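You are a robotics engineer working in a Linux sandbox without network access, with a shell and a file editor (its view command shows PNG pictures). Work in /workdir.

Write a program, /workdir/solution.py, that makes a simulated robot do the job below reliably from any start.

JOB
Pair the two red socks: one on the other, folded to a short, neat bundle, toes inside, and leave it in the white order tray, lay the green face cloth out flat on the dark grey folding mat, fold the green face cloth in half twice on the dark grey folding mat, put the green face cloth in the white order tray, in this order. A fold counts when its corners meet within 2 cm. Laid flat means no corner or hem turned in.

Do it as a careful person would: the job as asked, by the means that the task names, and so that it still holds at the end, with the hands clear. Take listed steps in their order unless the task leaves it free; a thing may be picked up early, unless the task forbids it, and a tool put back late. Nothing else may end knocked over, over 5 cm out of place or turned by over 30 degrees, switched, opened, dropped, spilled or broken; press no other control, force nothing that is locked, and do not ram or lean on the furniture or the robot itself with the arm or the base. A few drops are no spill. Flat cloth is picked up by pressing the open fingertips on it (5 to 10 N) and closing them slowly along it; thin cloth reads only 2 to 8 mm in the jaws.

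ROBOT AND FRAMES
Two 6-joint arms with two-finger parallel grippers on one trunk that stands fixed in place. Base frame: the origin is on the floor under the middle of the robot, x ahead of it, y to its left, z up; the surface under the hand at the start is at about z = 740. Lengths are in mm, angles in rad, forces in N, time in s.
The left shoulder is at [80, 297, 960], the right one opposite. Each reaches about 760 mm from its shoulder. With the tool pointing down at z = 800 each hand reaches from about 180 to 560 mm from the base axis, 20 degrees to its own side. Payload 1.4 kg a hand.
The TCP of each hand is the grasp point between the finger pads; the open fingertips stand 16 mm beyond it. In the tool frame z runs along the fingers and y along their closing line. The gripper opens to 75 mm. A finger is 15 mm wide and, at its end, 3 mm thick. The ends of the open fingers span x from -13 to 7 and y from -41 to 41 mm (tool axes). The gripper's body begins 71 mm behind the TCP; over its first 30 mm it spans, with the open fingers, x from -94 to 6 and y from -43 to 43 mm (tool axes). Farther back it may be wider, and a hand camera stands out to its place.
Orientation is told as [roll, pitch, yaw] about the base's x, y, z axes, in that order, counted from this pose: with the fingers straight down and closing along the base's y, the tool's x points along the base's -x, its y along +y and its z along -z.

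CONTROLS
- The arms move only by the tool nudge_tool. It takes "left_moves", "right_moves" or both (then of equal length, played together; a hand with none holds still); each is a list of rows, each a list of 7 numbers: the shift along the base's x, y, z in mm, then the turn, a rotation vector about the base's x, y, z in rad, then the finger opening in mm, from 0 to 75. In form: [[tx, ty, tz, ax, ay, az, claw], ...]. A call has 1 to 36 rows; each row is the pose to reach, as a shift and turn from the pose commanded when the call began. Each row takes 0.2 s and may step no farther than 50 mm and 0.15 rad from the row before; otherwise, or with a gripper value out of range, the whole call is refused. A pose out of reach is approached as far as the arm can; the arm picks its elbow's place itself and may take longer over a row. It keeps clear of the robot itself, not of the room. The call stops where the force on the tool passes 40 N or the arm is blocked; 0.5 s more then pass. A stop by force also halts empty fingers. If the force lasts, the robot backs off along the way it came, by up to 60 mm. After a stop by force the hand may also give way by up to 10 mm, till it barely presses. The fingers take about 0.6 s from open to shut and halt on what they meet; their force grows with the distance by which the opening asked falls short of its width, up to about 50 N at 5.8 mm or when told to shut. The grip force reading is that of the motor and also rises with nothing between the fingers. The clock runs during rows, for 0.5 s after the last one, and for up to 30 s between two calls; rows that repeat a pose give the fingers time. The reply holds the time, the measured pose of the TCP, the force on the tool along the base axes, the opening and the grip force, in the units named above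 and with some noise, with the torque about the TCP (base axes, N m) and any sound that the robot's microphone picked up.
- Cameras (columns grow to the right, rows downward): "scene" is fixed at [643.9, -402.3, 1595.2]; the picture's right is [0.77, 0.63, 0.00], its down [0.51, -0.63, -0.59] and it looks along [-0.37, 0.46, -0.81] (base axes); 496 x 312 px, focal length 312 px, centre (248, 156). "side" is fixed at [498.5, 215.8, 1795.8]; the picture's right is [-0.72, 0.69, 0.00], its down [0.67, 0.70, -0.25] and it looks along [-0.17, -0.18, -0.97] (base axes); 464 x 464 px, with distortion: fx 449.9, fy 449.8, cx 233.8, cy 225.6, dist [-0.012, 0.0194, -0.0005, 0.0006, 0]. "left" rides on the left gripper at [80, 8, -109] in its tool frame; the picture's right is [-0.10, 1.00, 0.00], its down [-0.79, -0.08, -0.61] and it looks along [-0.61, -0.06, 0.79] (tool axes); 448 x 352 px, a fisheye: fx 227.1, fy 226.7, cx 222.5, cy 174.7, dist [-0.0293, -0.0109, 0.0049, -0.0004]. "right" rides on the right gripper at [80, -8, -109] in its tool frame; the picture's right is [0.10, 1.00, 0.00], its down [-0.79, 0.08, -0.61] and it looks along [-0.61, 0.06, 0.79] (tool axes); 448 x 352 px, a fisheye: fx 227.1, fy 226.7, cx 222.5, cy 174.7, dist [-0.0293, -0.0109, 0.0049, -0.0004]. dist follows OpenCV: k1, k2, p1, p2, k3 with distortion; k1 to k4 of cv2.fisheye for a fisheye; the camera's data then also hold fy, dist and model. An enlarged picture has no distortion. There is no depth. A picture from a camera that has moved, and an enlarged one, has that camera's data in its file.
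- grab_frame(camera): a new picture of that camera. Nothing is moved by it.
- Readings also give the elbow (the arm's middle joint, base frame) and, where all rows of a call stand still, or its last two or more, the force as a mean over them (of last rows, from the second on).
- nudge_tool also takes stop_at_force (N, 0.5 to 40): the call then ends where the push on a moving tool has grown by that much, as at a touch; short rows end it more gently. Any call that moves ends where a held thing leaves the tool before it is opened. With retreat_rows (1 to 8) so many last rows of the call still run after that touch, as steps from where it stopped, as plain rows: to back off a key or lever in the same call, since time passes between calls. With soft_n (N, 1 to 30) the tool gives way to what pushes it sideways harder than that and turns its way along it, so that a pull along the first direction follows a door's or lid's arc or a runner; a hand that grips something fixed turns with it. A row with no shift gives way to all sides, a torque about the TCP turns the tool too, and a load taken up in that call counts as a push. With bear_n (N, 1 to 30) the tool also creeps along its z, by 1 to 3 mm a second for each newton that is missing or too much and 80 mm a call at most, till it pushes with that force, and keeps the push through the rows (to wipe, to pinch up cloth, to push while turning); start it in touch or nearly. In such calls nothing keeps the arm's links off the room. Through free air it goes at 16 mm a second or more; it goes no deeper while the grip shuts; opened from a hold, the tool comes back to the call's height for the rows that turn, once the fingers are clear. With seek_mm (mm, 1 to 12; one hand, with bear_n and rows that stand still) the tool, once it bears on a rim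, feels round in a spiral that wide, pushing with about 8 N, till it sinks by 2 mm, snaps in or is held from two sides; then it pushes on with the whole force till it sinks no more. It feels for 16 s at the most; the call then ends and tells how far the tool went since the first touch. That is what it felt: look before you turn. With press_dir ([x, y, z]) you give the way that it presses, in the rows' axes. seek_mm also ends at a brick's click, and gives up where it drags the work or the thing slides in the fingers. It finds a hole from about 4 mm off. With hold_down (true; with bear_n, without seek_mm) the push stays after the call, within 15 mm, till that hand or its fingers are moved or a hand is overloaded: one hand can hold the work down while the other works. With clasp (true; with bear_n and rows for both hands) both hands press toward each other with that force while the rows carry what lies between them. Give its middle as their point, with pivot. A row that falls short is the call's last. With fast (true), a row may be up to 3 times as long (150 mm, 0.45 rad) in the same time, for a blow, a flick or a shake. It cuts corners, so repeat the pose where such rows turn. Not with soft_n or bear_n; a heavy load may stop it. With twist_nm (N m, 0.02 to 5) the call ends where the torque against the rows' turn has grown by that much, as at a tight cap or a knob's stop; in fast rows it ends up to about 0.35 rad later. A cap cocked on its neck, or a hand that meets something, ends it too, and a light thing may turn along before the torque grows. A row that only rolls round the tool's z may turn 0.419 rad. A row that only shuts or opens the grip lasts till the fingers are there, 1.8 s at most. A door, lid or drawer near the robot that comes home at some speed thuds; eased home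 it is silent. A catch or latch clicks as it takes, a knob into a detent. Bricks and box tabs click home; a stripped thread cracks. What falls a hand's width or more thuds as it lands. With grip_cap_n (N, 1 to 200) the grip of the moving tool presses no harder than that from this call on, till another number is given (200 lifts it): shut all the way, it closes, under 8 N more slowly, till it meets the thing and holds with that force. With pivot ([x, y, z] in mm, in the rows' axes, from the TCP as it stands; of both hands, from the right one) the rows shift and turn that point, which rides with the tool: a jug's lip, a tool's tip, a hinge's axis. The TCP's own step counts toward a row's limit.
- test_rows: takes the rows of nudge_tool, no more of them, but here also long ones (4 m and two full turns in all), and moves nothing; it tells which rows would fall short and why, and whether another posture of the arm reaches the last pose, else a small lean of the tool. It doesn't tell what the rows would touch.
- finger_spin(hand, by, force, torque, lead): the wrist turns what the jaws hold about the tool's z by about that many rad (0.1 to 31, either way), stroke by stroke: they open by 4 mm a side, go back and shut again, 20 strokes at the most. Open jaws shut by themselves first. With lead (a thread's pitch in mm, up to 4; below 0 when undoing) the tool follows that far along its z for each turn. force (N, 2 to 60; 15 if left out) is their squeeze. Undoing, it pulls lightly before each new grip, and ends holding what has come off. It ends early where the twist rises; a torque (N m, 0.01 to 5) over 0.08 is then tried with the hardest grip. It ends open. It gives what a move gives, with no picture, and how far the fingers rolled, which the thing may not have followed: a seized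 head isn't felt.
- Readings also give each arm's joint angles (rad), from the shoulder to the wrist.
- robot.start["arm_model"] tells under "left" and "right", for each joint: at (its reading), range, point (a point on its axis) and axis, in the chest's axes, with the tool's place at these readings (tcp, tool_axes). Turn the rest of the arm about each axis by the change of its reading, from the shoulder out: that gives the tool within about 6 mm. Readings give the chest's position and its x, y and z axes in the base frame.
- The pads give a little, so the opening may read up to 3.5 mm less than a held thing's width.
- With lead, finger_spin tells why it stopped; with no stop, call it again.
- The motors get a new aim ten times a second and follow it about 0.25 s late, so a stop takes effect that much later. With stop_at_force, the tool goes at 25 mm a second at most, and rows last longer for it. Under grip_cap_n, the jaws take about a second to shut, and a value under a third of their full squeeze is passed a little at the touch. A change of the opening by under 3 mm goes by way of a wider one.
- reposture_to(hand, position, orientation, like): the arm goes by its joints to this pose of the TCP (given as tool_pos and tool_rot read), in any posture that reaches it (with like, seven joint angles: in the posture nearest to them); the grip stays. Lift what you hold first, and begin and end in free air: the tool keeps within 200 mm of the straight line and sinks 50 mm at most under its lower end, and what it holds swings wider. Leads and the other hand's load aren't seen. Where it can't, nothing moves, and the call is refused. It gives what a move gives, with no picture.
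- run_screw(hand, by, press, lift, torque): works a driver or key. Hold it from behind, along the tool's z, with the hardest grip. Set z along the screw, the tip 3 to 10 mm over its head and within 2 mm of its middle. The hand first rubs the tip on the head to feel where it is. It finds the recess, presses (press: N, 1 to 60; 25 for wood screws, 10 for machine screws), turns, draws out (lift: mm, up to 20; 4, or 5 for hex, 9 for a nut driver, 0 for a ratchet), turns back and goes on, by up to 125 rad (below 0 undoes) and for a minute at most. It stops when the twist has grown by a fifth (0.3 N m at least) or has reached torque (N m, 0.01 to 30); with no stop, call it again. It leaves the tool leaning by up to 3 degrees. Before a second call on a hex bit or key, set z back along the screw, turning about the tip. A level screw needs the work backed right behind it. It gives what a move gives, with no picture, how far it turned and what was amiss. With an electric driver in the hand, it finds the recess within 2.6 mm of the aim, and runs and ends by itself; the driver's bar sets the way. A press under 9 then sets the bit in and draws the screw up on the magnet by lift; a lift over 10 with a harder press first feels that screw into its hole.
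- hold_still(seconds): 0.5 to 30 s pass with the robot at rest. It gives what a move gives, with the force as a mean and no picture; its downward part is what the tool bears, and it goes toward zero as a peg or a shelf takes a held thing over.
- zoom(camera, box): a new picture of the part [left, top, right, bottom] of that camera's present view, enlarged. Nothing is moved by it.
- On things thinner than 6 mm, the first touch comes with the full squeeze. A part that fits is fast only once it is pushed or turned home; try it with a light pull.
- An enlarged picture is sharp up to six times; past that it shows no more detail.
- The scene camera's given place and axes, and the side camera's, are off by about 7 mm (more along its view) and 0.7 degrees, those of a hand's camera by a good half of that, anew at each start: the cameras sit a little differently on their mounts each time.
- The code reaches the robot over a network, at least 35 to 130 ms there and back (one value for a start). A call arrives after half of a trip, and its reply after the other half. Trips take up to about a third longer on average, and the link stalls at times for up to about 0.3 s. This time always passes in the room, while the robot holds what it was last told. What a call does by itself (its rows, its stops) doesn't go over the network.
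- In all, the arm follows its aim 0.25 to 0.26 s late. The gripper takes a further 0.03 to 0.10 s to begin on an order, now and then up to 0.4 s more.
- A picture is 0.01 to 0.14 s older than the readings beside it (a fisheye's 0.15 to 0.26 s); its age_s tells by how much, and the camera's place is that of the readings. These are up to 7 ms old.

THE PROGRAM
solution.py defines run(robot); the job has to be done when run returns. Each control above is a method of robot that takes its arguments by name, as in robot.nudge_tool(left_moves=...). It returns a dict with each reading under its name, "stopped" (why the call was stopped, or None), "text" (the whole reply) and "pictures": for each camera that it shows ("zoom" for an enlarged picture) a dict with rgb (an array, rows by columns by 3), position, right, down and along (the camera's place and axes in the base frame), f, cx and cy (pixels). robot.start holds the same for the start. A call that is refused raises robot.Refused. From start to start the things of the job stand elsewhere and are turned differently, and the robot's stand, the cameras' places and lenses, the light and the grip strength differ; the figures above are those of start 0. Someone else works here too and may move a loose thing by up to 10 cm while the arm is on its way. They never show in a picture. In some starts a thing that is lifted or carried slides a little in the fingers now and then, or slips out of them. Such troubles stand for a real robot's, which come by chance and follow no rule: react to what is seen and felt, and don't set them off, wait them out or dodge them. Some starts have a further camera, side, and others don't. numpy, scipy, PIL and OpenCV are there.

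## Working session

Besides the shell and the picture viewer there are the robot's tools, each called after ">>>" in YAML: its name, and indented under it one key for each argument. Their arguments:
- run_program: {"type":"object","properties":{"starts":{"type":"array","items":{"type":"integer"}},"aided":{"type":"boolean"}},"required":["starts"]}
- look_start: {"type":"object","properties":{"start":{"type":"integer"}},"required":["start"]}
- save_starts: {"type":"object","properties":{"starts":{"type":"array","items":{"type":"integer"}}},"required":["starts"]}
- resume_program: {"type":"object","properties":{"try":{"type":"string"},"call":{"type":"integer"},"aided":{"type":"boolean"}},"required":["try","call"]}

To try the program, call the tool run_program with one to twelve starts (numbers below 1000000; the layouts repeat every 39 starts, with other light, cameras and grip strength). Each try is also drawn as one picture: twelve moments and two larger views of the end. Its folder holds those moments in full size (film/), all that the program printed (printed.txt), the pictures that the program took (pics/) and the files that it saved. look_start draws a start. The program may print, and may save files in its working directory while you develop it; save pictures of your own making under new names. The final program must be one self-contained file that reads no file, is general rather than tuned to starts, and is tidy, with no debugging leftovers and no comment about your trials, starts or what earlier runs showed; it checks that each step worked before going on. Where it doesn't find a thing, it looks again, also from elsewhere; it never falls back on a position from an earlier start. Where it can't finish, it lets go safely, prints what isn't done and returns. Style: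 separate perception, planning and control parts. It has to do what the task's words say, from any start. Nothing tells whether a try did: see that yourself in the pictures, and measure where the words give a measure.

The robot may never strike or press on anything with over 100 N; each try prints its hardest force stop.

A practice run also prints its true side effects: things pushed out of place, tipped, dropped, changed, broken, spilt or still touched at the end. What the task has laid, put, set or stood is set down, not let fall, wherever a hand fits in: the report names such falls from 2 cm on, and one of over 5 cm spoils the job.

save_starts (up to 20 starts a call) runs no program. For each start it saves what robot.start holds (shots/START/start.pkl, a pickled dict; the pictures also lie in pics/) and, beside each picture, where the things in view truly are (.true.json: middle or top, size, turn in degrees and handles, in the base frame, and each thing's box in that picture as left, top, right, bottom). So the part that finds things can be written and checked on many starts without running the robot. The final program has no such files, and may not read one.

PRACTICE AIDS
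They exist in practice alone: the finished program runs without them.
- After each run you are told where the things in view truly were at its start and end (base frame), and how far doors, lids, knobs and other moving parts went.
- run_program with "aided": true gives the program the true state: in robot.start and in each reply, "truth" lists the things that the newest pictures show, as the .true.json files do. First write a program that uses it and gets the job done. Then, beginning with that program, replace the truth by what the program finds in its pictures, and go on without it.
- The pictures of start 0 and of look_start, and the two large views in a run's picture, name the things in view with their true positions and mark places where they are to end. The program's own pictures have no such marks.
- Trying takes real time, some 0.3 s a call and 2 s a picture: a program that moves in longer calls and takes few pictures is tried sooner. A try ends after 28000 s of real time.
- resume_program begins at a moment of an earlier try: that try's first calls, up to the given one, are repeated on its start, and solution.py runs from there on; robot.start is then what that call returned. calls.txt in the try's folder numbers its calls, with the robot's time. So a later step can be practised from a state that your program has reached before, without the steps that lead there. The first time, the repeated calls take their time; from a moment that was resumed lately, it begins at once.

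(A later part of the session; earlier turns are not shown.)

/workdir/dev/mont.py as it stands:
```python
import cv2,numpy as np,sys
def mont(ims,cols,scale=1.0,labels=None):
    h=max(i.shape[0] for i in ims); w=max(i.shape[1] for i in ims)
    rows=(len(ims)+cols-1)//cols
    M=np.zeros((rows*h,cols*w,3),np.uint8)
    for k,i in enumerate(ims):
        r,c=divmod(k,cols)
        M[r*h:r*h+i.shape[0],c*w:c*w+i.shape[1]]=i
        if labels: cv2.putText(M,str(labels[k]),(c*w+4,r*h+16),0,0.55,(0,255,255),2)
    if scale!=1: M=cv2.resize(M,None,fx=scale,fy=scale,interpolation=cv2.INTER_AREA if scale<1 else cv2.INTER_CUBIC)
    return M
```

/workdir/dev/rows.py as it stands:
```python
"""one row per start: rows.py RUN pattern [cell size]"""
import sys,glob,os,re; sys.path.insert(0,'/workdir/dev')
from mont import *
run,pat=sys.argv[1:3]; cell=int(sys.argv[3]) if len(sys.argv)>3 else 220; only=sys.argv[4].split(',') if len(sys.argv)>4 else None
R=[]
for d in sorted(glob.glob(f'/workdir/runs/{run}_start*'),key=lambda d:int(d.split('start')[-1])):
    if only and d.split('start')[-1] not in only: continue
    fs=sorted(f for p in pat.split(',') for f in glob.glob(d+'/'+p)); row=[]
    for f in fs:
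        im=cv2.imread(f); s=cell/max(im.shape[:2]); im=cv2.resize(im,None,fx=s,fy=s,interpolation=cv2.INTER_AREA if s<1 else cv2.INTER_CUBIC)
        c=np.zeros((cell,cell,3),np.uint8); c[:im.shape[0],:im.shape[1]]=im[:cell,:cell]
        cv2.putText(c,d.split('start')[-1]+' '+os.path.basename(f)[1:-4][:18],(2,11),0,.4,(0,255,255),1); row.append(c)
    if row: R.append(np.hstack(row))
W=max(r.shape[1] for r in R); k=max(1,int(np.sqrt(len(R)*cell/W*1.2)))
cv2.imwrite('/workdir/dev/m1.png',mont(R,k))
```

View /workdir/dev/m2.png

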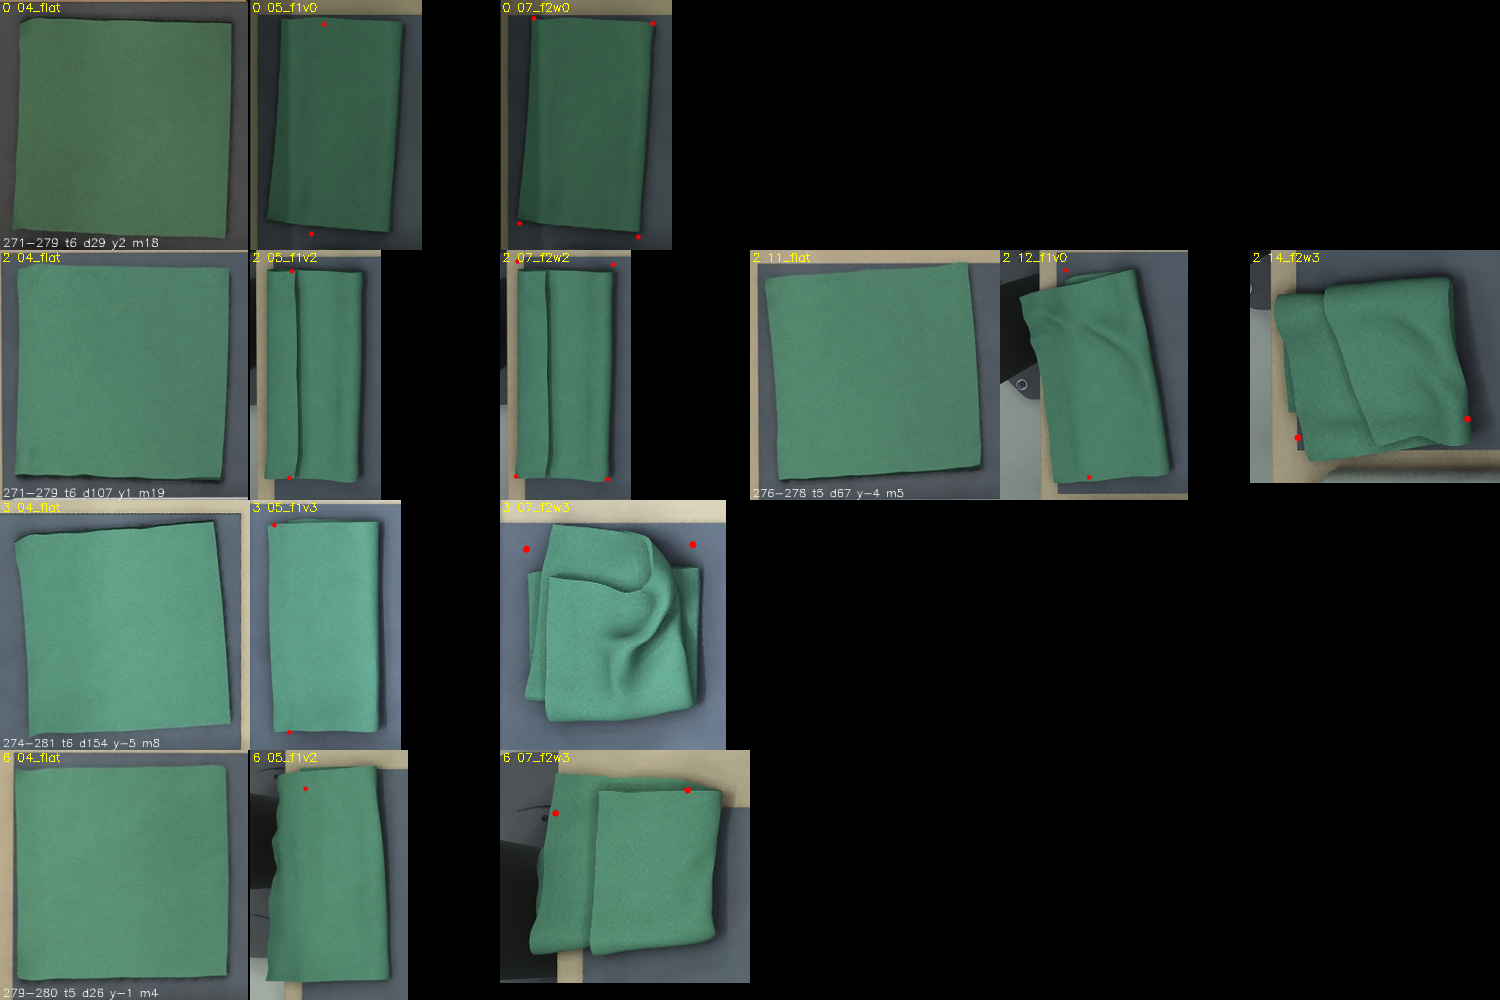

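View /workdir/dev/m1.png

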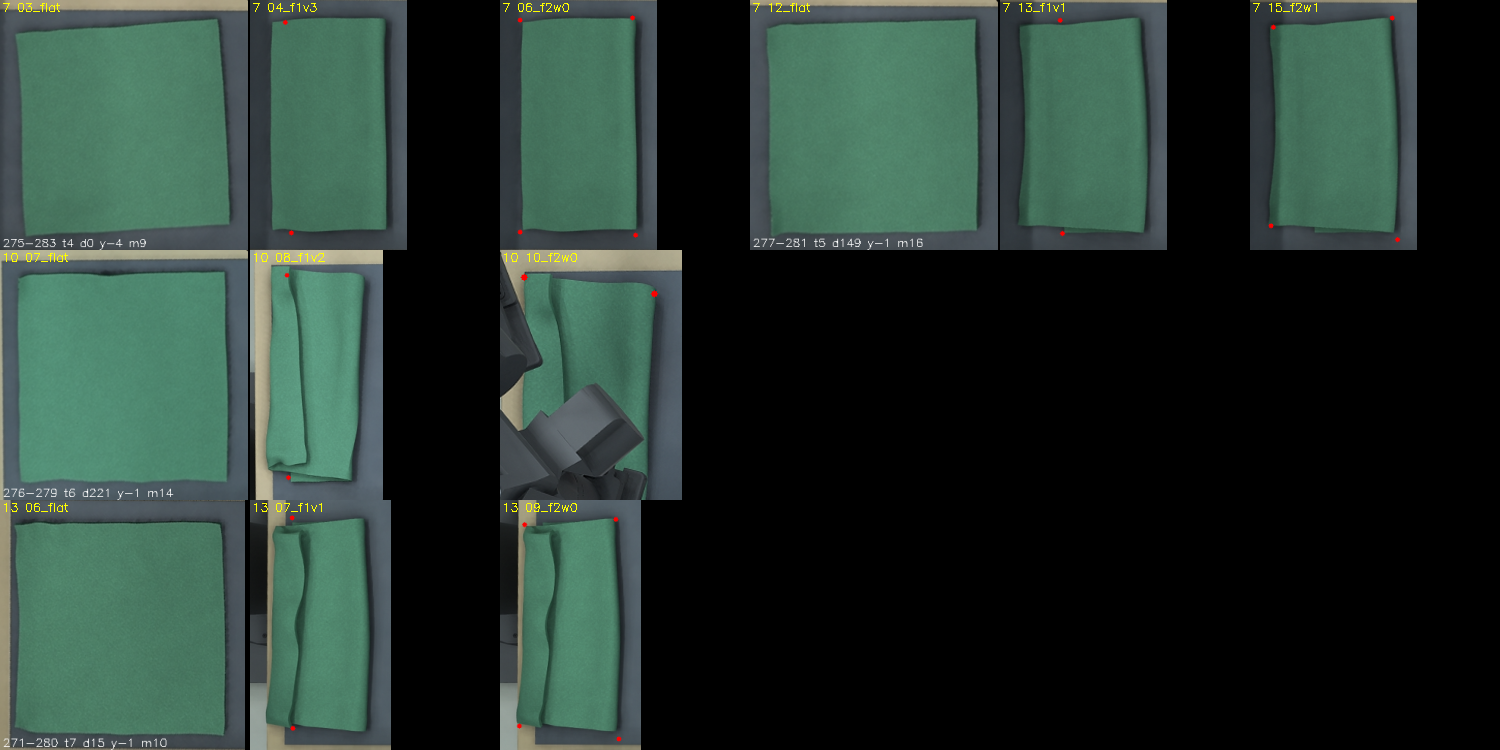

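```bash
cd /workdir && for s in 0 7 10; do echo == $s; grep -n -A22 "^fold" runs/011_start$s/log.txt | cut -c1-230 | head -48; done
```

```text
== 0
59:fold 1.3 {'left': array([ -5.,   8.,  -5., -12.]), 'right': array([  0. ,  20.1,   0. , -12. ])}
60-#78 [136|344] nudge  L17 [495.7 251.  825.3] Fz=2.1 g=32.2/0 R17 [500.2  14.3 823.4] Fz=0.7 g=31.9/0
61-drift left [ 4.4 -1.5] 0.004
62-drift right [5.9 0.7] 0.005
63-#81 [137|348] nudge  L3 [500.8 250.2 773.8] Fz=2.3 g=32.2/0 R3 [505.2  16.4 770.9] Fz=1.3 g=31.9/0
64-#82 [138|349] nudge  L2 [497.6 250.1 744.3] Fz=4.0 g=32.2/0 R2 [510.4  15.6 747.2] Fz=2.9 g=31.9/0
65-#83 [139|352] nudge  L2 [497.3 250.2 742.8] Fz=10.2 g=32.2/0 R2 [509.9  15.2 745.4] Fz=9.1 g=31.9/0
66-#84 [141|358] nudge  L7 [497.  244.2 742.8] Fz=10.5 g=3.1/51 R7 [515.2  23.1 746. ] Fz=8.9 g=0.0/2
67-#85 [142|361] nudge  L2 [497.4 243.8 743.8] Fz=4.5 g=3.1/50 R2 [515.1  23.  747.2] Fz=4.5 g=0.0/2
68-#86 [143|365] nudge  L3 [493.2 241.5 747.3] Fz=-1.9 g=3.1/50 R3 [513.9  22.  748.8] Fz=-1.7 g=0.0/1
69-took [3.1, 0.0]
70-#87 [145|369] nudge  L5 [491.4 243.7 789.1] Fz=-1.8 g=36.3/0 R5 [512.5  19.9 785.7] Fz=-3.3 g=36.0/0
71-#88 [149|372] nudge  L18 [258.7 497.5 930.3] Fz=-3.1 g=39.7/0 R18 [ 260.  -497.8  939.8] Fz=-2.6 g=39.6/0
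72:fold 1.32 {'left': array([-10.,   8., -10., -12.]), 'right': array([  0. ,  24.1,   0. , -12. ])}
73-#91 [154|378] nudge  L18 [496.6 252.5 826.2] Fz=2.4 g=31.9/0 R18 [511.1  25.  826.1] Fz=1.1 g=32.2/0
74-drift left [ 5.2 -1.5] 0.006
75-drift right [6.7 1.5] 0.007
76-#94 [155|381] nudge  L3 [499.8 252.2 772.1] Fz=1.5 g=31.9/0 R3 [518.3  29.6 773.1] Fz=1.6 g=32.2/0
77-#95 [156|383] nudge  L2 [501.2 251.5 745.2] Fz=2.5 g=31.9/0 R2 [519.9  30.9 750.2] Fz=2.6 g=32.2/0
78-#96 [157|386] nudge  L2 [500.7 251.5 743. ] Fz=10.6 g=31.9/0 R2 [520.   31.  745.6] Fz=9.6 g=32.2/0
79-#97 [159|392] nudge  L7 [499.5 243.4 742.8] Fz=8.7 g=4.7/18 R7 [524.5  40.3 745.6] Fz=9.8 g=3.7/18
80-#98 [160|395] nudge  L2 [500.5 242.2 743.9] Fz=4.0 g=4.6/17 R2 [525.7  41.1 747.2] Fz=2.9 g=3.7/18
81-#99 [162|399] nudge  L3 [494.5 240.  747.6] Fz=-1.7 g=4.6/17 R3 [519.9  37.5 749.5] Fz=-1.6 g=3.7/18
82-took [4.6, 3.7]
83-#100 [165|412] nudge  L15 [246.5 225.8 765.7] Fz=2.1 g=4.1/17 R15 [264.   17.4 769.5] Fz=2.2 g=3.7/17
84-#101 [166|416] nudge  L1 [247.2 225.3 753.5] Fz=2.9 g=4.1/17 R1 [258.1  14.8 756.3] Fz=4.6 g=3.7/18
85-at {'left': array([ 7. , -2.2,  1.5]), 'right': array([1. , 1.9, 4.3])} [4.1, 3.7]
86-#102 [167|421] nudge  L4 [240.3 237.4 790.2] Fz=-1.3 g=32.0/0 R4 [243.   -2.  785.6] Fz=-1.1 g=31.9/0
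87-#103 [171|425] nudge  L16 [256.5 498.3 939.5] Fz=-2.5 g=39.7/0 R16 [ 257.9 -498.1  942.9] Fz=-1.7 g=39.8/0
88:fold inf {'left': array([ -90. ,    4. , -110. ,   20.1]), 'right': array([-180.,  -12.,   65.,  -12.])}
89:fold inf {'left': array([ -90. ,    4. , -110. ,   20.1]), 'right': array([-180.,  -12.,   65.,  -12.])}
90-#118 [178|443] nudge  L16 [321.2 252.1 819.4] Fz=0.7 g=34.2/0 R16 [337.8  -5.9 825.5] Fz=0.8 g=33.3/0
91-drift left [ 5.2 -5.9] 0.008
92-drift right [3.7 0.7] 0.004
93-#121 [180|447] nudge  L3 [328.3 244.5 768.3] Fz=1.4 g=34.2/0 R3 [340.6  -3.6 772. ] Fz=0.3 g=33.3/0
94-#122 [181|448] nudge  L2 [324.4 243.5 746. ] Fz=6.3 g=34.2/0 R2 [341.6  -2.5 748.3] Fz=6.4 g=33.3/0
95-#123 [182|451] nudge  L2 [323.9 243.7 744.9] Fz=12.8 g=33.8/0 R2 [341.4  -2.9 747.4] Fz=11.7 g=33.3/0
96-#124 [184|461] nudge  L7 [318.9 239.2 744.6] Fz=15.9 g=3.8/50 R7 [342.6   0.2 748.3] Fz=12.5 g=3.3/50
97-#125 [185|466] nudge  L2 [319.6 239.2 745. ] Fz=9.7 g=3.8/50 R2 [343.1   0.7 748.8] Fz=7.6 g=3.3/50
98-#126 [186|471] nudge  L3 [317.4 240.1 754.6] Fz=-3.1 g=3.7/50 R3 [342.5  -0.4 751.2] Fz=-1.1 g=3.3/50
99-took [3.7, 3.3]
100-#127 [189|480] nudge  L10 [ 516.5  234.9 1063.2] Fz=-6.2 g=3.6/50 R10 [ 519.6    8.4 1073. ] Fz=2.1 g=3.0/50
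101-#128 [190|483] nudge  L2 [ 515.2  243.1 1063.9] Fz=-6.6 g=3.6/50 R2 [ 519.4   -0.  1063. ] Fz=0.5 g=3.0/50
102-#129 [191|485] nudge  L2 [ 514.9  245.9 1066.4] Fz=-5.7 g=3.6/50 R2 [ 517.9   -2.3 1061.3] Fz=1.6 g=3.2/50
103-#130 [193|491] nudge  L8 [ 647.7  238.6 1043.1] Fz=-4.2 g=3.6/50 R8 [ 644.1   -2.6 1053.9] Fz=2.5 g=2.9/50
104-#131 [197|505] nudge  L17 [268.1 243.4 750.2] Fz=-1.2 g=3.6/50 R17 [278.7   2.9 756.3] Fz=1.9 g=2.5/50
105-#132 [199|510] nudge  L3 [259.9 251.7 789.7] Fz=-2.3 g=36.5/0 R3 [267.5 -11.9 790.3] Fz=-1.5 g=35.9/0
106-#133 [203|514] nudge  L15 [262.1 497.8 939.9] Fz=-1.9 g=39.7/0 R15 [ 255.4 -498.6  937.2] Fz=-3.6 g=39.8/0
== 7
41:fold 0.48 {'left': array([-80.,   8., -80.,  12.]), 'right': array([70.,  8., 70.,  8.])}
42-#59 [113|279] nudge  L16 [500.7 194.9 826.3] Fz=1.9 g=37.3/0 R16 [483.3 -57.8 826.6] Fz=1.9 g=35.7/0
43-drift left [0.7 0. ] 0.005
44-drift right [0.  0.7] 0.005
45-#62 [114|285] nudge  L3 [502.  193.1 771.8] Fz=1.4 g=37.3/0 R3 [484.6 -56.2 771.9] Fz=1.2 g=35.7/0
46-#63 [116|286] nudge  L2 [499.3 193.4 746.3] Fz=2.0 g=37.3/0 R2 [481.7 -56.8 747.7] Fz=2.9 g=35.7/0
47-#64 [116|289] nudge  L2 [498.4 193.3 740.4] Fz=8.3 g=37.1/0 R2 [482.4 -56.1 743.9] Fz=8.4 g=35.7/0
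48-#65 [119|295] nudge  L7 [493.7 193.4 739.6] Fz=9.2 g=4.4/12 R7 [477.3 -54.2 744. ] Fz=10.5 g=3.2/52
49-#66 [120|298] nudge  L2 [494.5 193.9 741.5] Fz=4.4 g=4.4/12 R2 [477.8 -54.  745.4] Fz=4.5 g=3.2/52
50-#67 [121|302] nudge  L3 [492.9 192.9 744.8] Fz=-1.8 g=3.8/12 R3 [477.  -54.8 747.7] Fz=-1.9 g=3.2/52
51-took [3.8, 3.2]
52-#68 [125|315] nudge  L15 [238.5 207.6 763.8] Fz=2.0 g=3.8/12 R15 [232.3 -35.3 767.6] Fz=1.3 g=3.2/52
53-#69 [125|318] nudge  L1 [238.1 208.3 752.8] Fz=2.5 g=3.8/12 R1 [229.7 -37.9 755.2] Fz=4.4 g=3.2/52
54-at {'left': array([-0.2, -0.7,  0.8]), 'right': array([-0.4, -0. ,  3.2])} [3.8, 3.2]
55-#70 [128|325] nudge  L5 [231.3 210.  790.8] Fz=-1.8 g=36.2/0 R5 [220.3 -40.3 784.1] Fz=-2.4 g=35.6/0
56-#71 [132|329] nudge  L15 [257.9 495.5 939.3] Fz=-3.1 g=39.4/0 R15 [ 258.6 -497.6  939.1] Fz=-2.7 g=39.8/0
57:fold 2.56 {'left': array([-75., -12., -75., -12.]), 'right': array([110. ,  40.1, 115. ,  24.1])}
58-#76 [138|338] nudge  R21 [341.  214.1 824.6] Fz=2.0 g=43.6/0
59-#77 [142|340] nudge  L15 [226.3 293.4 886.9] Fz=3.6 g=43.0/1 !left hand out of reach, : row 10 (row 10: the arm would meet the other arm; short by 25.0 mm and 0.105 rad)
60-#78 [144|343] nudge  L11 [255.8 494.3 933.6] Fz=-3.3 g=40.0/0
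61-#79 [149|345] nudge  R20 [ 259.4 -497.9  940.3] Fz=-2.3 g=40.4/0
62:fold 2.57 {'left': array([-75., -12., -75., -12.]), 'right': array([110. ,  40.1, 115. ,  24.1])}
63-#82 [155|351] nudge  R21 [342.1 214.4 830.1] Fz=0.8 g=43.5/0
64-#83 [158|354] nudge  L15 [224.6 290.6 883.5] Fz=2.8 g=44.2/1 !left hand out of reach, : row 10 (row 10: the arm would meet the other arm; short by 26.0 mm and 0.105 rad)
65-#84 [161|356] nudge  L11 [256.2 491.6 932. ] Fz=-1.4 g=39.7/0
66-#85 [165|360] nudge  R20 [ 258.8 -495.3  938.5] Fz=-2.3 g=40.7/0
67-#94 [170|370] nudge  L15 [332.9 206.9 811.4] Fz=0.6 g=34.2/0 R15 [336.8 -42.4 823. ] Fz=2.3 g=34.1/0
68-drift left [ 5.9 -5.9] 0.01
69-drift right [5.2 0.7] 0.005
70-#97 [172|374] nudge  L3 [340.1 203.  759. ] Fz=1.6 g=34.2/0 R3 [340.7 -39.8 769.5] Fz=1.7 g=34.1/0
71-#98 [173|377] nudge  L2 [342.9 203.5 745.4] Fz=5.0 g=34.0/0 R2 [340.6 -39.9 748.2] Fz=3.9 g=34.1/0
72-#99 [174|382] nudge  L2 [342.1 202.8 743.4] Fz=10.9 g=34.1/0 R2 [340.1 -39.9 746.4] Fz=11.1 g=34.1/0
73-#100 [176|393] nudge  L7 [337.  200.5 743.5] Fz=10.0 g=6.1/28 R7 [335.9 -37.3 746. ] Fz=12.0 g=4.5/52
74-#101 [178|401] nudge  L2 [337.9 199.7 745. ] Fz=7.0 g=4.3/52 R2 [336.4 -36.9 747.4] Fz=6.3 g=4.4/52
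75-#102 [179|406] nudge  L3 [336.7 200.1 755.4] Fz=-3.6 g=4.5/52 R3 [336.6 -37.  752.1] Fz=-2.7 g=4.6/52
76-took [4.5, 4.6]
77-#103 [181|414] nudge  L9 [ 514.4  186.7 1062.1] Fz=-3.9 g=4.4/52 R9 [ 516.2  -25.9 1072.9] Fz=-4.3 g=4.3/52
78-#104 [182|417] nudge  L2 [ 508.5  193.4 1058.4] Fz=-3.5 g=4.1/52 R2 [ 510.9  -35.4 1068.1] Fz=-0.1 g=4.3/52
79-#105 [184|424] nudge  L8 [ 638.3  186.2 1030. ] Fz=-4.1 g=4.4/52 R8 [ 639.3  -33.9 1034.9] Fz=-4.1 g=4.2/52
80-#106 [189|440] nudge  L18 [270.8 190.1 748.6] Fz=4.1 g=4.3/52 R18 [264.4 -36.4 751.8] Fz=0.2 g=4.3/52
81-#107 [191|447] nudge  L3 [255.4 197.4 783.7] Fz=-2.4 g=36.2/0 R3 [261.7 -39.2 792.4] Fz=-1.6 g=36.3/0
82-#108 [194|449] nudge  L15 [256.1 488.3 929.8] Fz=-2.4 g=39.3/0 R15 [ 258.6 -498.5  942.7] Fz=-2.4 g=40.1/0
83-#111 [199|454] nudge  L15 [370.7 193.8 817.4] Fz=2.9 g=34.0/0 R15 [366.6 -45.4 825.2] Fz=2.4 g=33.6/0
84-drift left [ 2.2 -6.7] 0.005
--
133:fold 1.3 {'left': array([  0.,   8.,   0., -12.]), 'right': array([  0.,  12.,   0., -12.])}
134-#164 [290|669] nudge  L16 [503.1 190.8 816. ] Fz=1.2 g=39.8/0 R16 [499.3 -51.9 826. ] Fz=2.3 g=39.8/0
135-drift left [ 2.2 -4.4] 0.004
== 10
112:fold 0.29 {'left': array([ 0., 16.,  0., -4.]), 'right': array([ 0., 12.,  0., -4.])}
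113-#136 [266|585] nudge  L16 [539.3  91.  790.7] Fz=0.6 g=39.1/0 R16 [ 545.4 -145.6  814. ] Fz=2.4 g=40.2/0
114-drift left [ 4.4 -3. ] 0.005
115-drift right [ 3.  -0.7] 0.005
116-#139 [268|589] nudge  L3 [540.   90.  743.6] Fz=2.4 g=39.1/0 R3 [ 549.7 -145.2  761.4] Fz=2.0 g=40.2/0
117-#140 [268|591] nudge  L1 [550.4  84.2 743.5] Fz=2.2 g=39.1/0 R1 [ 549.9 -149.6  747.6] Fz=3.0 g=40.2/0
118-#141 [270|593] nudge  L2 [553.6  82.7 741.7] Fz=10.1 g=39.0/0 R2 [ 550.4 -149.6  740.7] Fz=8.5 g=40.2/0
119-#142 [272|600] nudge  L7 [559.   71.9 741.5] Fz=7.9 g=5.5/8 R7 [ 551.  -146.6  741. ] Fz=9.0 g=5.7/7
120-#143 [273|602] nudge  L2 [559.3  72.  742.4] Fz=3.4 g=5.5/8 R2 [ 551.9 -146.6  742.2] Fz=4.0 g=5.7/6
121-#144 [274|605] nudge  L3 [555.3  72.3 744.2] Fz=-0.9 g=5.4/7 R3 [ 548.  -145.9  744.5] Fz=-2.9 g=5.6/6
122-took [5.4, 5.6]
123-#145 [278|615] nudge  L16 [291.2  80.7 747.8] Fz=11.4 g=5.1/6 R16 [ 296.5 -135.9  757.3] Fz=1.9 g=5.2/6
124-#146 [279|619] nudge  L1 [291.7  81.4 747.9] Fz=9.1 g=4.9/6 R1 [ 291.2 -138.9  749.6] Fz=2.8 g=5.3/5
125-at {'left': array([-0.7, -3.3, -4.1]), 'right': array([ 1.6,  6.1, -2.4])} [4.9, 5.3]
126-#147 [281|624] nudge  L5 [271.6  96.5 774.7] Fz=-0.9 g=39.7/0 R5 [ 276.6 -150.9  786. ] Fz=-1.8 g=39.6/0
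127-#148 [284|627] nudge  L14 [243.8 508.8 909.5] Fz=-2.5 g=39.7/0 R14 [ 258.3 -499.6  928. ] Fz=-2.3 g=39.6/0
128:fold 1.47 {'left': array([-75. ,   0. , -75. ,  20.1]), 'right': array([105.,  -8., 115.,  -8.])}
129-#153 [289|633] nudge  L15 [345.  124.  791.2] Fz=2.3 g=43.6/0
130-#154 [292|635] nudge  R19 [ 261.8 -109.   878.4] Fz=-0.7 g=43.0/0 !right hand out of reach,: row 11 (row 11: the arm would meet the other arm; short by 4.0 mm and 0.017 rad)
131-#155 [294|636] nudge  L14 [345.2 124.1 791. ] Fz=1.2 g=43.6/0 R14 [ 262.6 -108.4  878.9] Fz=0.0 g=44.0/0 !left hand out of reach, : row 1 (row 1: the arm would meet the other arm; short by 30.0 mm and 0.0 rad)
132:fold 1.47 {'left': array([-75. ,   0. , -75. ,  20.1]), 'right': array([105.,  -8., 115.,  -8.])}
133-#158 [295|639] nudge  L6 [345.1 124.1 790.9] Fz=0.0 g=39.8/0 !left hand out of reach, : row 1 (row 1: the arm would meet the other arm; short by 30.0 mm and 0.0 rad)
134-#159 [297|640] nudge  R9 [ 262.5 -108.4  878.8] Fz=-0.4 g=40.6/0 !right hand out of reach,: row 2 (row 2: the arm would meet the other arm; short by 41.0 mm and 0.122 rad)
135-#160 [298|641] nudge  L15 [344.9 124.  790.8] Fz=0.8 g=43.9/0 R15 [ 262.5 -108.7  878.8] Fz=-0.7 g=43.9/0 !left hand out of reach, : row 1 (row 1: the arm would meet the other arm; short by 29.0 mm and 0.0 rad)
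136-#169 [300|647] nudge  L21 [345.2 124.5 790.9] Fz=0.1 g=39.6/0 R21 [ 262.8 -108.2  878.9] Fz=-0.4 g=39.7/0 !left hand out of reach, : row 1 (row 1: the arm would meet the other arm; short by 28.0 mm and 0.0 rad)
137-#170 [301|648] nudge  L15 [344.8 123.9 790.8] Fz=1.4 g=33.5/0 R15 [ 262.9 -108.6  878.9] Fz=-0.1 g=33.7/0 !left hand out of reach, : row 1 (row 1: the arm would meet the other arm; short by 30.0 mm and 0.0 rad)
138-#173 [303|650] nudge  L21 [345.1 124.6 790.7] Fz=0.7 g=39.6/0 R21 [ 262.7 -108.4  878.9] Fz=-0.5 g=39.9/0 !left hand out of reach, : row 1 (row 1: the arm would meet the other arm; short by 28.0 mm and 0.0 rad)
139-#174 [305|651] nudge  L15 [344.7 123.9 790.7] Fz=0.4 g=33.6/0 R15 [ 262.8 -108.4  879. ] Fz=-0.2 g=33.8/0 !left hand out of reach, : row 1 (row 1: the arm would meet the other arm; short by 30.0 mm and 0.0 rad)
140-#177 [306|654] nudge  L21 [345.  124.4 790.6] Fz=0.6 g=39.7/0 R21 [ 262.9 -108.3  879. ] Fz=-0.3 g=39.8/0 !left hand out of reach, : row 1 (row 1: the arm would meet the other arm; short by 29.0 mm and 0.0 rad)
141-#178 [307|654] nudge  L15 [344.6 124.2 790.8] Fz=0.9 g=33.7/0 R15 [ 263.1 -108.4  879. ] Fz=-0.5 g=33.4/0 !left hand out of reach, : row 1 (row 1: the arm would meet the other arm; short by 29.0 mm and 0.0 rad)
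142-#181 [309|657] nudge  L21 [345.  124.7 790.6] Fz=0.6 g=39.5/0 R21 [ 263.1 -108.2  879.1] Fz=0.0 g=39.7/0 !left hand out of reach, : row 1 (row 1: the arm would meet the other arm; short by 30.0 mm and 0.0 rad)
143-#182 [310|658] nudge  L15 [344.9 124.4 790.6] Fz=0.8 g=33.5/0 R15 [ 263.1 -108.2  879.1] Fz=-0.8 g=33.8/0 !left hand out of reach, : row 1 (row 1: the arm would meet the other arm; short by 30.0 mm and 0.0 rad)
144-#185 [312|660] nudge  L21 [345.  124.9 790.5] Fz=0.2 g=39.9/0 R21 [ 263.4 -108.4  879.3] Fz=-0.2 g=39.8/0 !left hand out of reach, : row 1 (row 1: the arm would meet the other arm; short by 30.0 mm and 0.0 rad)
145-#186 [313|661] nudge  L15 [344.8 124.4 790.6] Fz=0.9 g=33.7/0 R15 [ 263.3 -108.2  879.3] Fz=-0.7 g=33.8/0 !left hand out of reach, : row 1 (row 1: the arm would meet the other arm; short by 30.0 mm and 0.0 rad)
146-#189 [315|664] nudge  L21 [345.  124.9 790.5] Fz=1.0 g=39.8/0 R21 [ 263.6 -108.3  879.4] Fz=-0.3 g=39.6/0 !left hand out of reach, : row 1 (row 1: the arm would meet the other arm; short by 30.0 mm and 0.0 rad)
147-#190 [316|664] nudge  L15 [344.8 124.5 790.5] Fz=0.6 g=33.7/0 R15 [ 263.4 -108.1  879.4] Fz=-0.7 g=33.9/0 !left hand out of reach, : row 1 (row 1: the arm would meet the other arm; short by 30.0 mm and 0.0 rad)
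148-#193 [317|667] nudge  L21 [344.7 124.5 790.5] Fz=-0.1 g=39.7/0 R21 [ 263.7 -108.2  879.4] Fz=-0.7 g=39.6/0 !left hand out of reach, : row 1 (row 1: the arm would meet the other arm; short by 29.0 mm and 0.0 rad)
149-#194 [319|669] nudge  L15 [344.9 125.  790.4] Fz=0.5 g=33.6/0 R15 [ 263.6 -107.9  879.4] Fz=-1.4 g=33.9/0 !left hand out of reach, : row 1 (row 1: the arm would meet the other arm; short by 30.0 mm and 0.0 rad)
```

```bash
cd /workdir && python dev/rows.py 011 "s*_drag.png,s*_lift.png,s*_flat.png" 190 1,5,8,9,12,13,10
```

```text
(no output)
```

View /workdir/dev/m1.png

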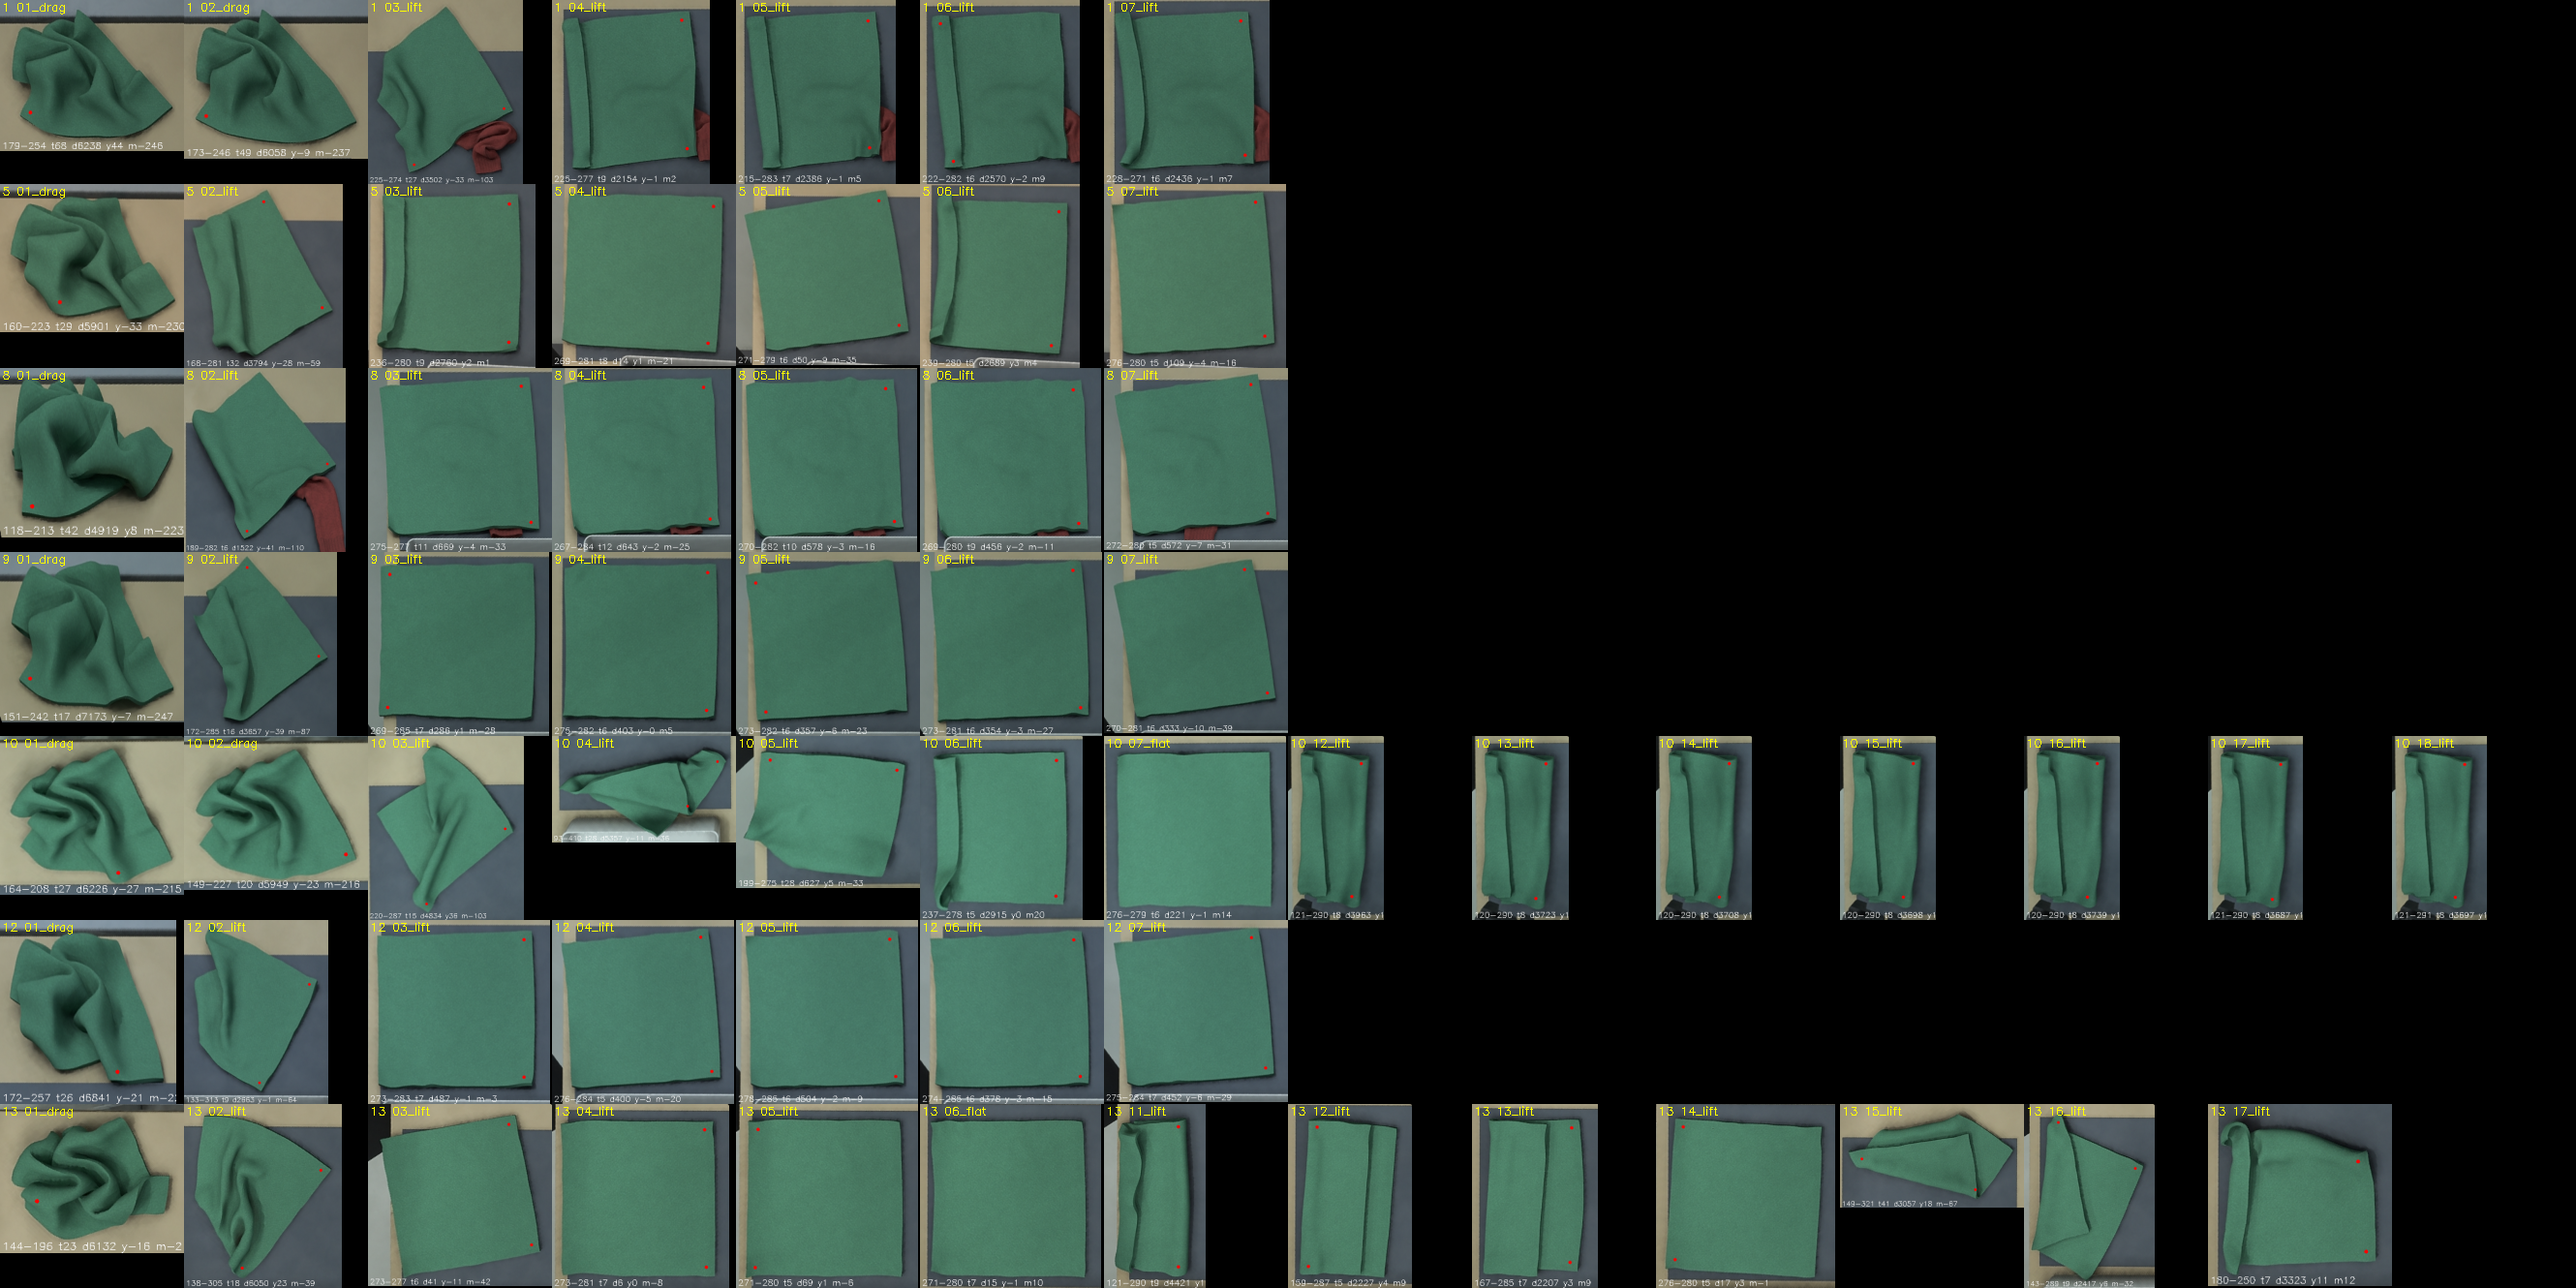

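```bash
cd /workdir && for s in 3 6 2; do echo == $s; grep -n -A13 "^fold.*{'[a-z]*': array([^)]*)}$" runs/011_start$s/log.txt | cut -c1-200 | head -14; done; python dev/rows.py 011 "s0[3-8]_f*.png" 330 3,7; grep -n "^fold" runs/011_start{3,7,0,2,6,13}/log.txt | cut -c1-50; sed -n 55,60p runs/011_start7/calls.txt
```

```text
== 3
76:fold 0.19 {'left': array([ 0.,  4.,  0., -4.])}
77-#96 [189|477] nudge  L12 [297.5 205.9 818. ] Fz=1.7 g=49.4/0
78-drift left [  2.2 -10.4] 0.014
79-#98 [190|480] nudge  L3 [302.5 196.3 766.7] Fz=1.9 g=49.4/0
80-#99 [192|481] nudge  L2 [298.8 197.5 745.3] Fz=3.3 g=49.4/0
81-#100 [193|484] nudge  L2 [298.1 198.  742.6] Fz=7.5 g=49.4/0
82-#101 [195|490] nudge  L7 [297.3 195.9 742.7] Fz=8.4 g=7.1/10
83-#102 [196|493] nudge  L2 [298.1 196.7 744. ] Fz=4.0 g=7.2/8
84-#103 [198|499] nudge  L3 [293.4 198.8 757.9] Fz=-2.6 g=4.1/55
85-took [4.1]
86-#104 [201|511] nudge  L16 [295.9 -48.5 770.2] Fz=1.3 g=4.1/55
87-#105 [202|514] nudge  L1 [294.7 -52.7 760.5] Fz=1.7 g=4.1/55
88-at {'left': array([0.3, 0.5, 3.5])} [4.1]
89-#106 [209|533] nudge  L6 [295.2 -65.4 791. ] Fz=-0.9 g=49.6/0
== 6
80:fold 0.16 {'left': array([ 0., -4.,  0., -4.])}
81-#102 [194|421] nudge  L12 [295.8 175.8 819.4] Fz=1.6 g=49.5/0
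82-drift left [-5.2 -5.2] 0.008
83-#104 [196|423] nudge  L3 [291.4 173.5 766.9] Fz=1.6 g=49.5/0
84-#105 [196|425] nudge  L2 [288.4 169.4 745.1] Fz=4.2 g=49.5/0
85-#106 [198|428] nudge  L2 [288.2 169.3 743.1] Fz=8.4 g=48.9/0
86-#107 [200|437] nudge  L7 [286.2 164.7 743.5] Fz=7.7 g=8.0/23
87-#108 [201|441] nudge  L2 [285.9 164.6 744.3] Fz=5.6 g=7.9/23
88-#109 [202|446] nudge  L3 [282.3 166.9 756.2] Fz=-4.1 g=7.3/20
89-took [7.3]
90-#110 [206|458] nudge  L15 [294.2 -77.8 773.2] Fz=1.0 g=7.3/20
91-#111 [206|460] nudge  L1 [296.5 -81.9 762.4] Fz=3.2 g=7.4/21
92-at {'left': array([ 0.5, -1.4,  5.4])} [7.4]
93-#112 [208|466] nudge  L6 [302.  -95.9 797.9] Fz=0.1 g=49.9/0
== 2
147:fold 0.18 {'right': array([ 0., -8.,  0.,  8.])}
148-#178 [306|636] nudge  R13 [ 285.  -139.9  822.2] Fz=1.2 g=50.3/0
149-drift right [-3.   2.2] 0.027
150-#180 [308|638] nudge  R3 [ 281.5 -140.2  768.9] Fz=1.5 g=50.3/0
151-#181 [309|639] nudge  R2 [ 282.6 -137.9  746.5] Fz=5.0 g=50.2/0
152-#182 [310|641] nudge  R2 [ 282.6 -137.8  745.6] Fz=9.4 g=50.2/0
153-#183 [312|647] nudge  R7 [ 280.6 -131.7  745.1] Fz=9.9 g=6.5/45
154-#184 [313|650] nudge  R2 [ 280.5 -131.8  745.4] Fz=6.1 g=6.4/44
155-#185 [314|653] nudge  R3 [ 276.5 -134.6  753. ] Fz=-2.5 g=6.2/43
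156-took [6.2]
157-#186 [318|665] nudge  R15 [331.  102.8 772.6] Fz=0.9 g=6.2/44
158-#187 [319|667] nudge  R1 [337.1 110.6 765.1] Fz=1.8 g=6.2/44
159-at {'right': array([3.5, 4.4, 8.1])} [6.2]
160-#188 [321|674] nudge  R6 [347.3 127.4 810.6] Fz=0.0 g=49.6/0
runs/011_start3/log.txt:60:fold 0.24 {'left': arra
runs/011_start3/log.txt:76:fold 0.19 {'left': arra
runs/011_start7/log.txt:41:fold 0.48 {'left': arra
runs/011_start7/log.txt:57:fold 2.56 {'left': arra
runs/011_start7/log.txt:62:fold 2.57 {'left': arra
runs/011_start7/log.txt:133:fold 1.3 {'left': arra
runs/011_start7/log.txt:149:fold inf {'left': arra
runs/011_start7/log.txt:150:fold inf {'left': arra
runs/011_start0/log.txt:59:fold 1.3 {'left': array
runs/011_start0/log.txt:72:fold 1.32 {'left': arra
runs/011_start0/log.txt:88:fold inf {'left': array
runs/011_start0/log.txt:89:fold inf {'left': array
runs/011_start2/log.txt:58:fold 0.35 {'left': arra
runs/011_start2/log.txt:74:fold 1.77 {'left': arra
runs/011_start2/log.txt:79:fold 1.77 {'left': arra
runs/011_start2/log.txt:118:fold 0.38 {'left': arr
runs/011_start2/log.txt:131:fold 0.36 {'left': arr
runs/011_start2/log.txt:147:fold 0.18 {'right': ar
runs/011_start6/log.txt:64:fold 0.47 {'left': arra
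runs/011_start6/log.txt:80:fold 0.16 {'left': arra
runs/011_start13/log.txt:93:fold 0.55 {'left': arr
runs/011_start13/log.txt:109:fold 1.46 {'left': ar
runs/011_start13/log.txt:114:fold 1.45 {'left': ar
55 104.7 s nudge_tool
56 108.7 s nudge_tool
57 108.8 s grab_frame
58 108.9 s zoom
59 113.0 s nudge_tool
60 113.1 s grab_frame
```

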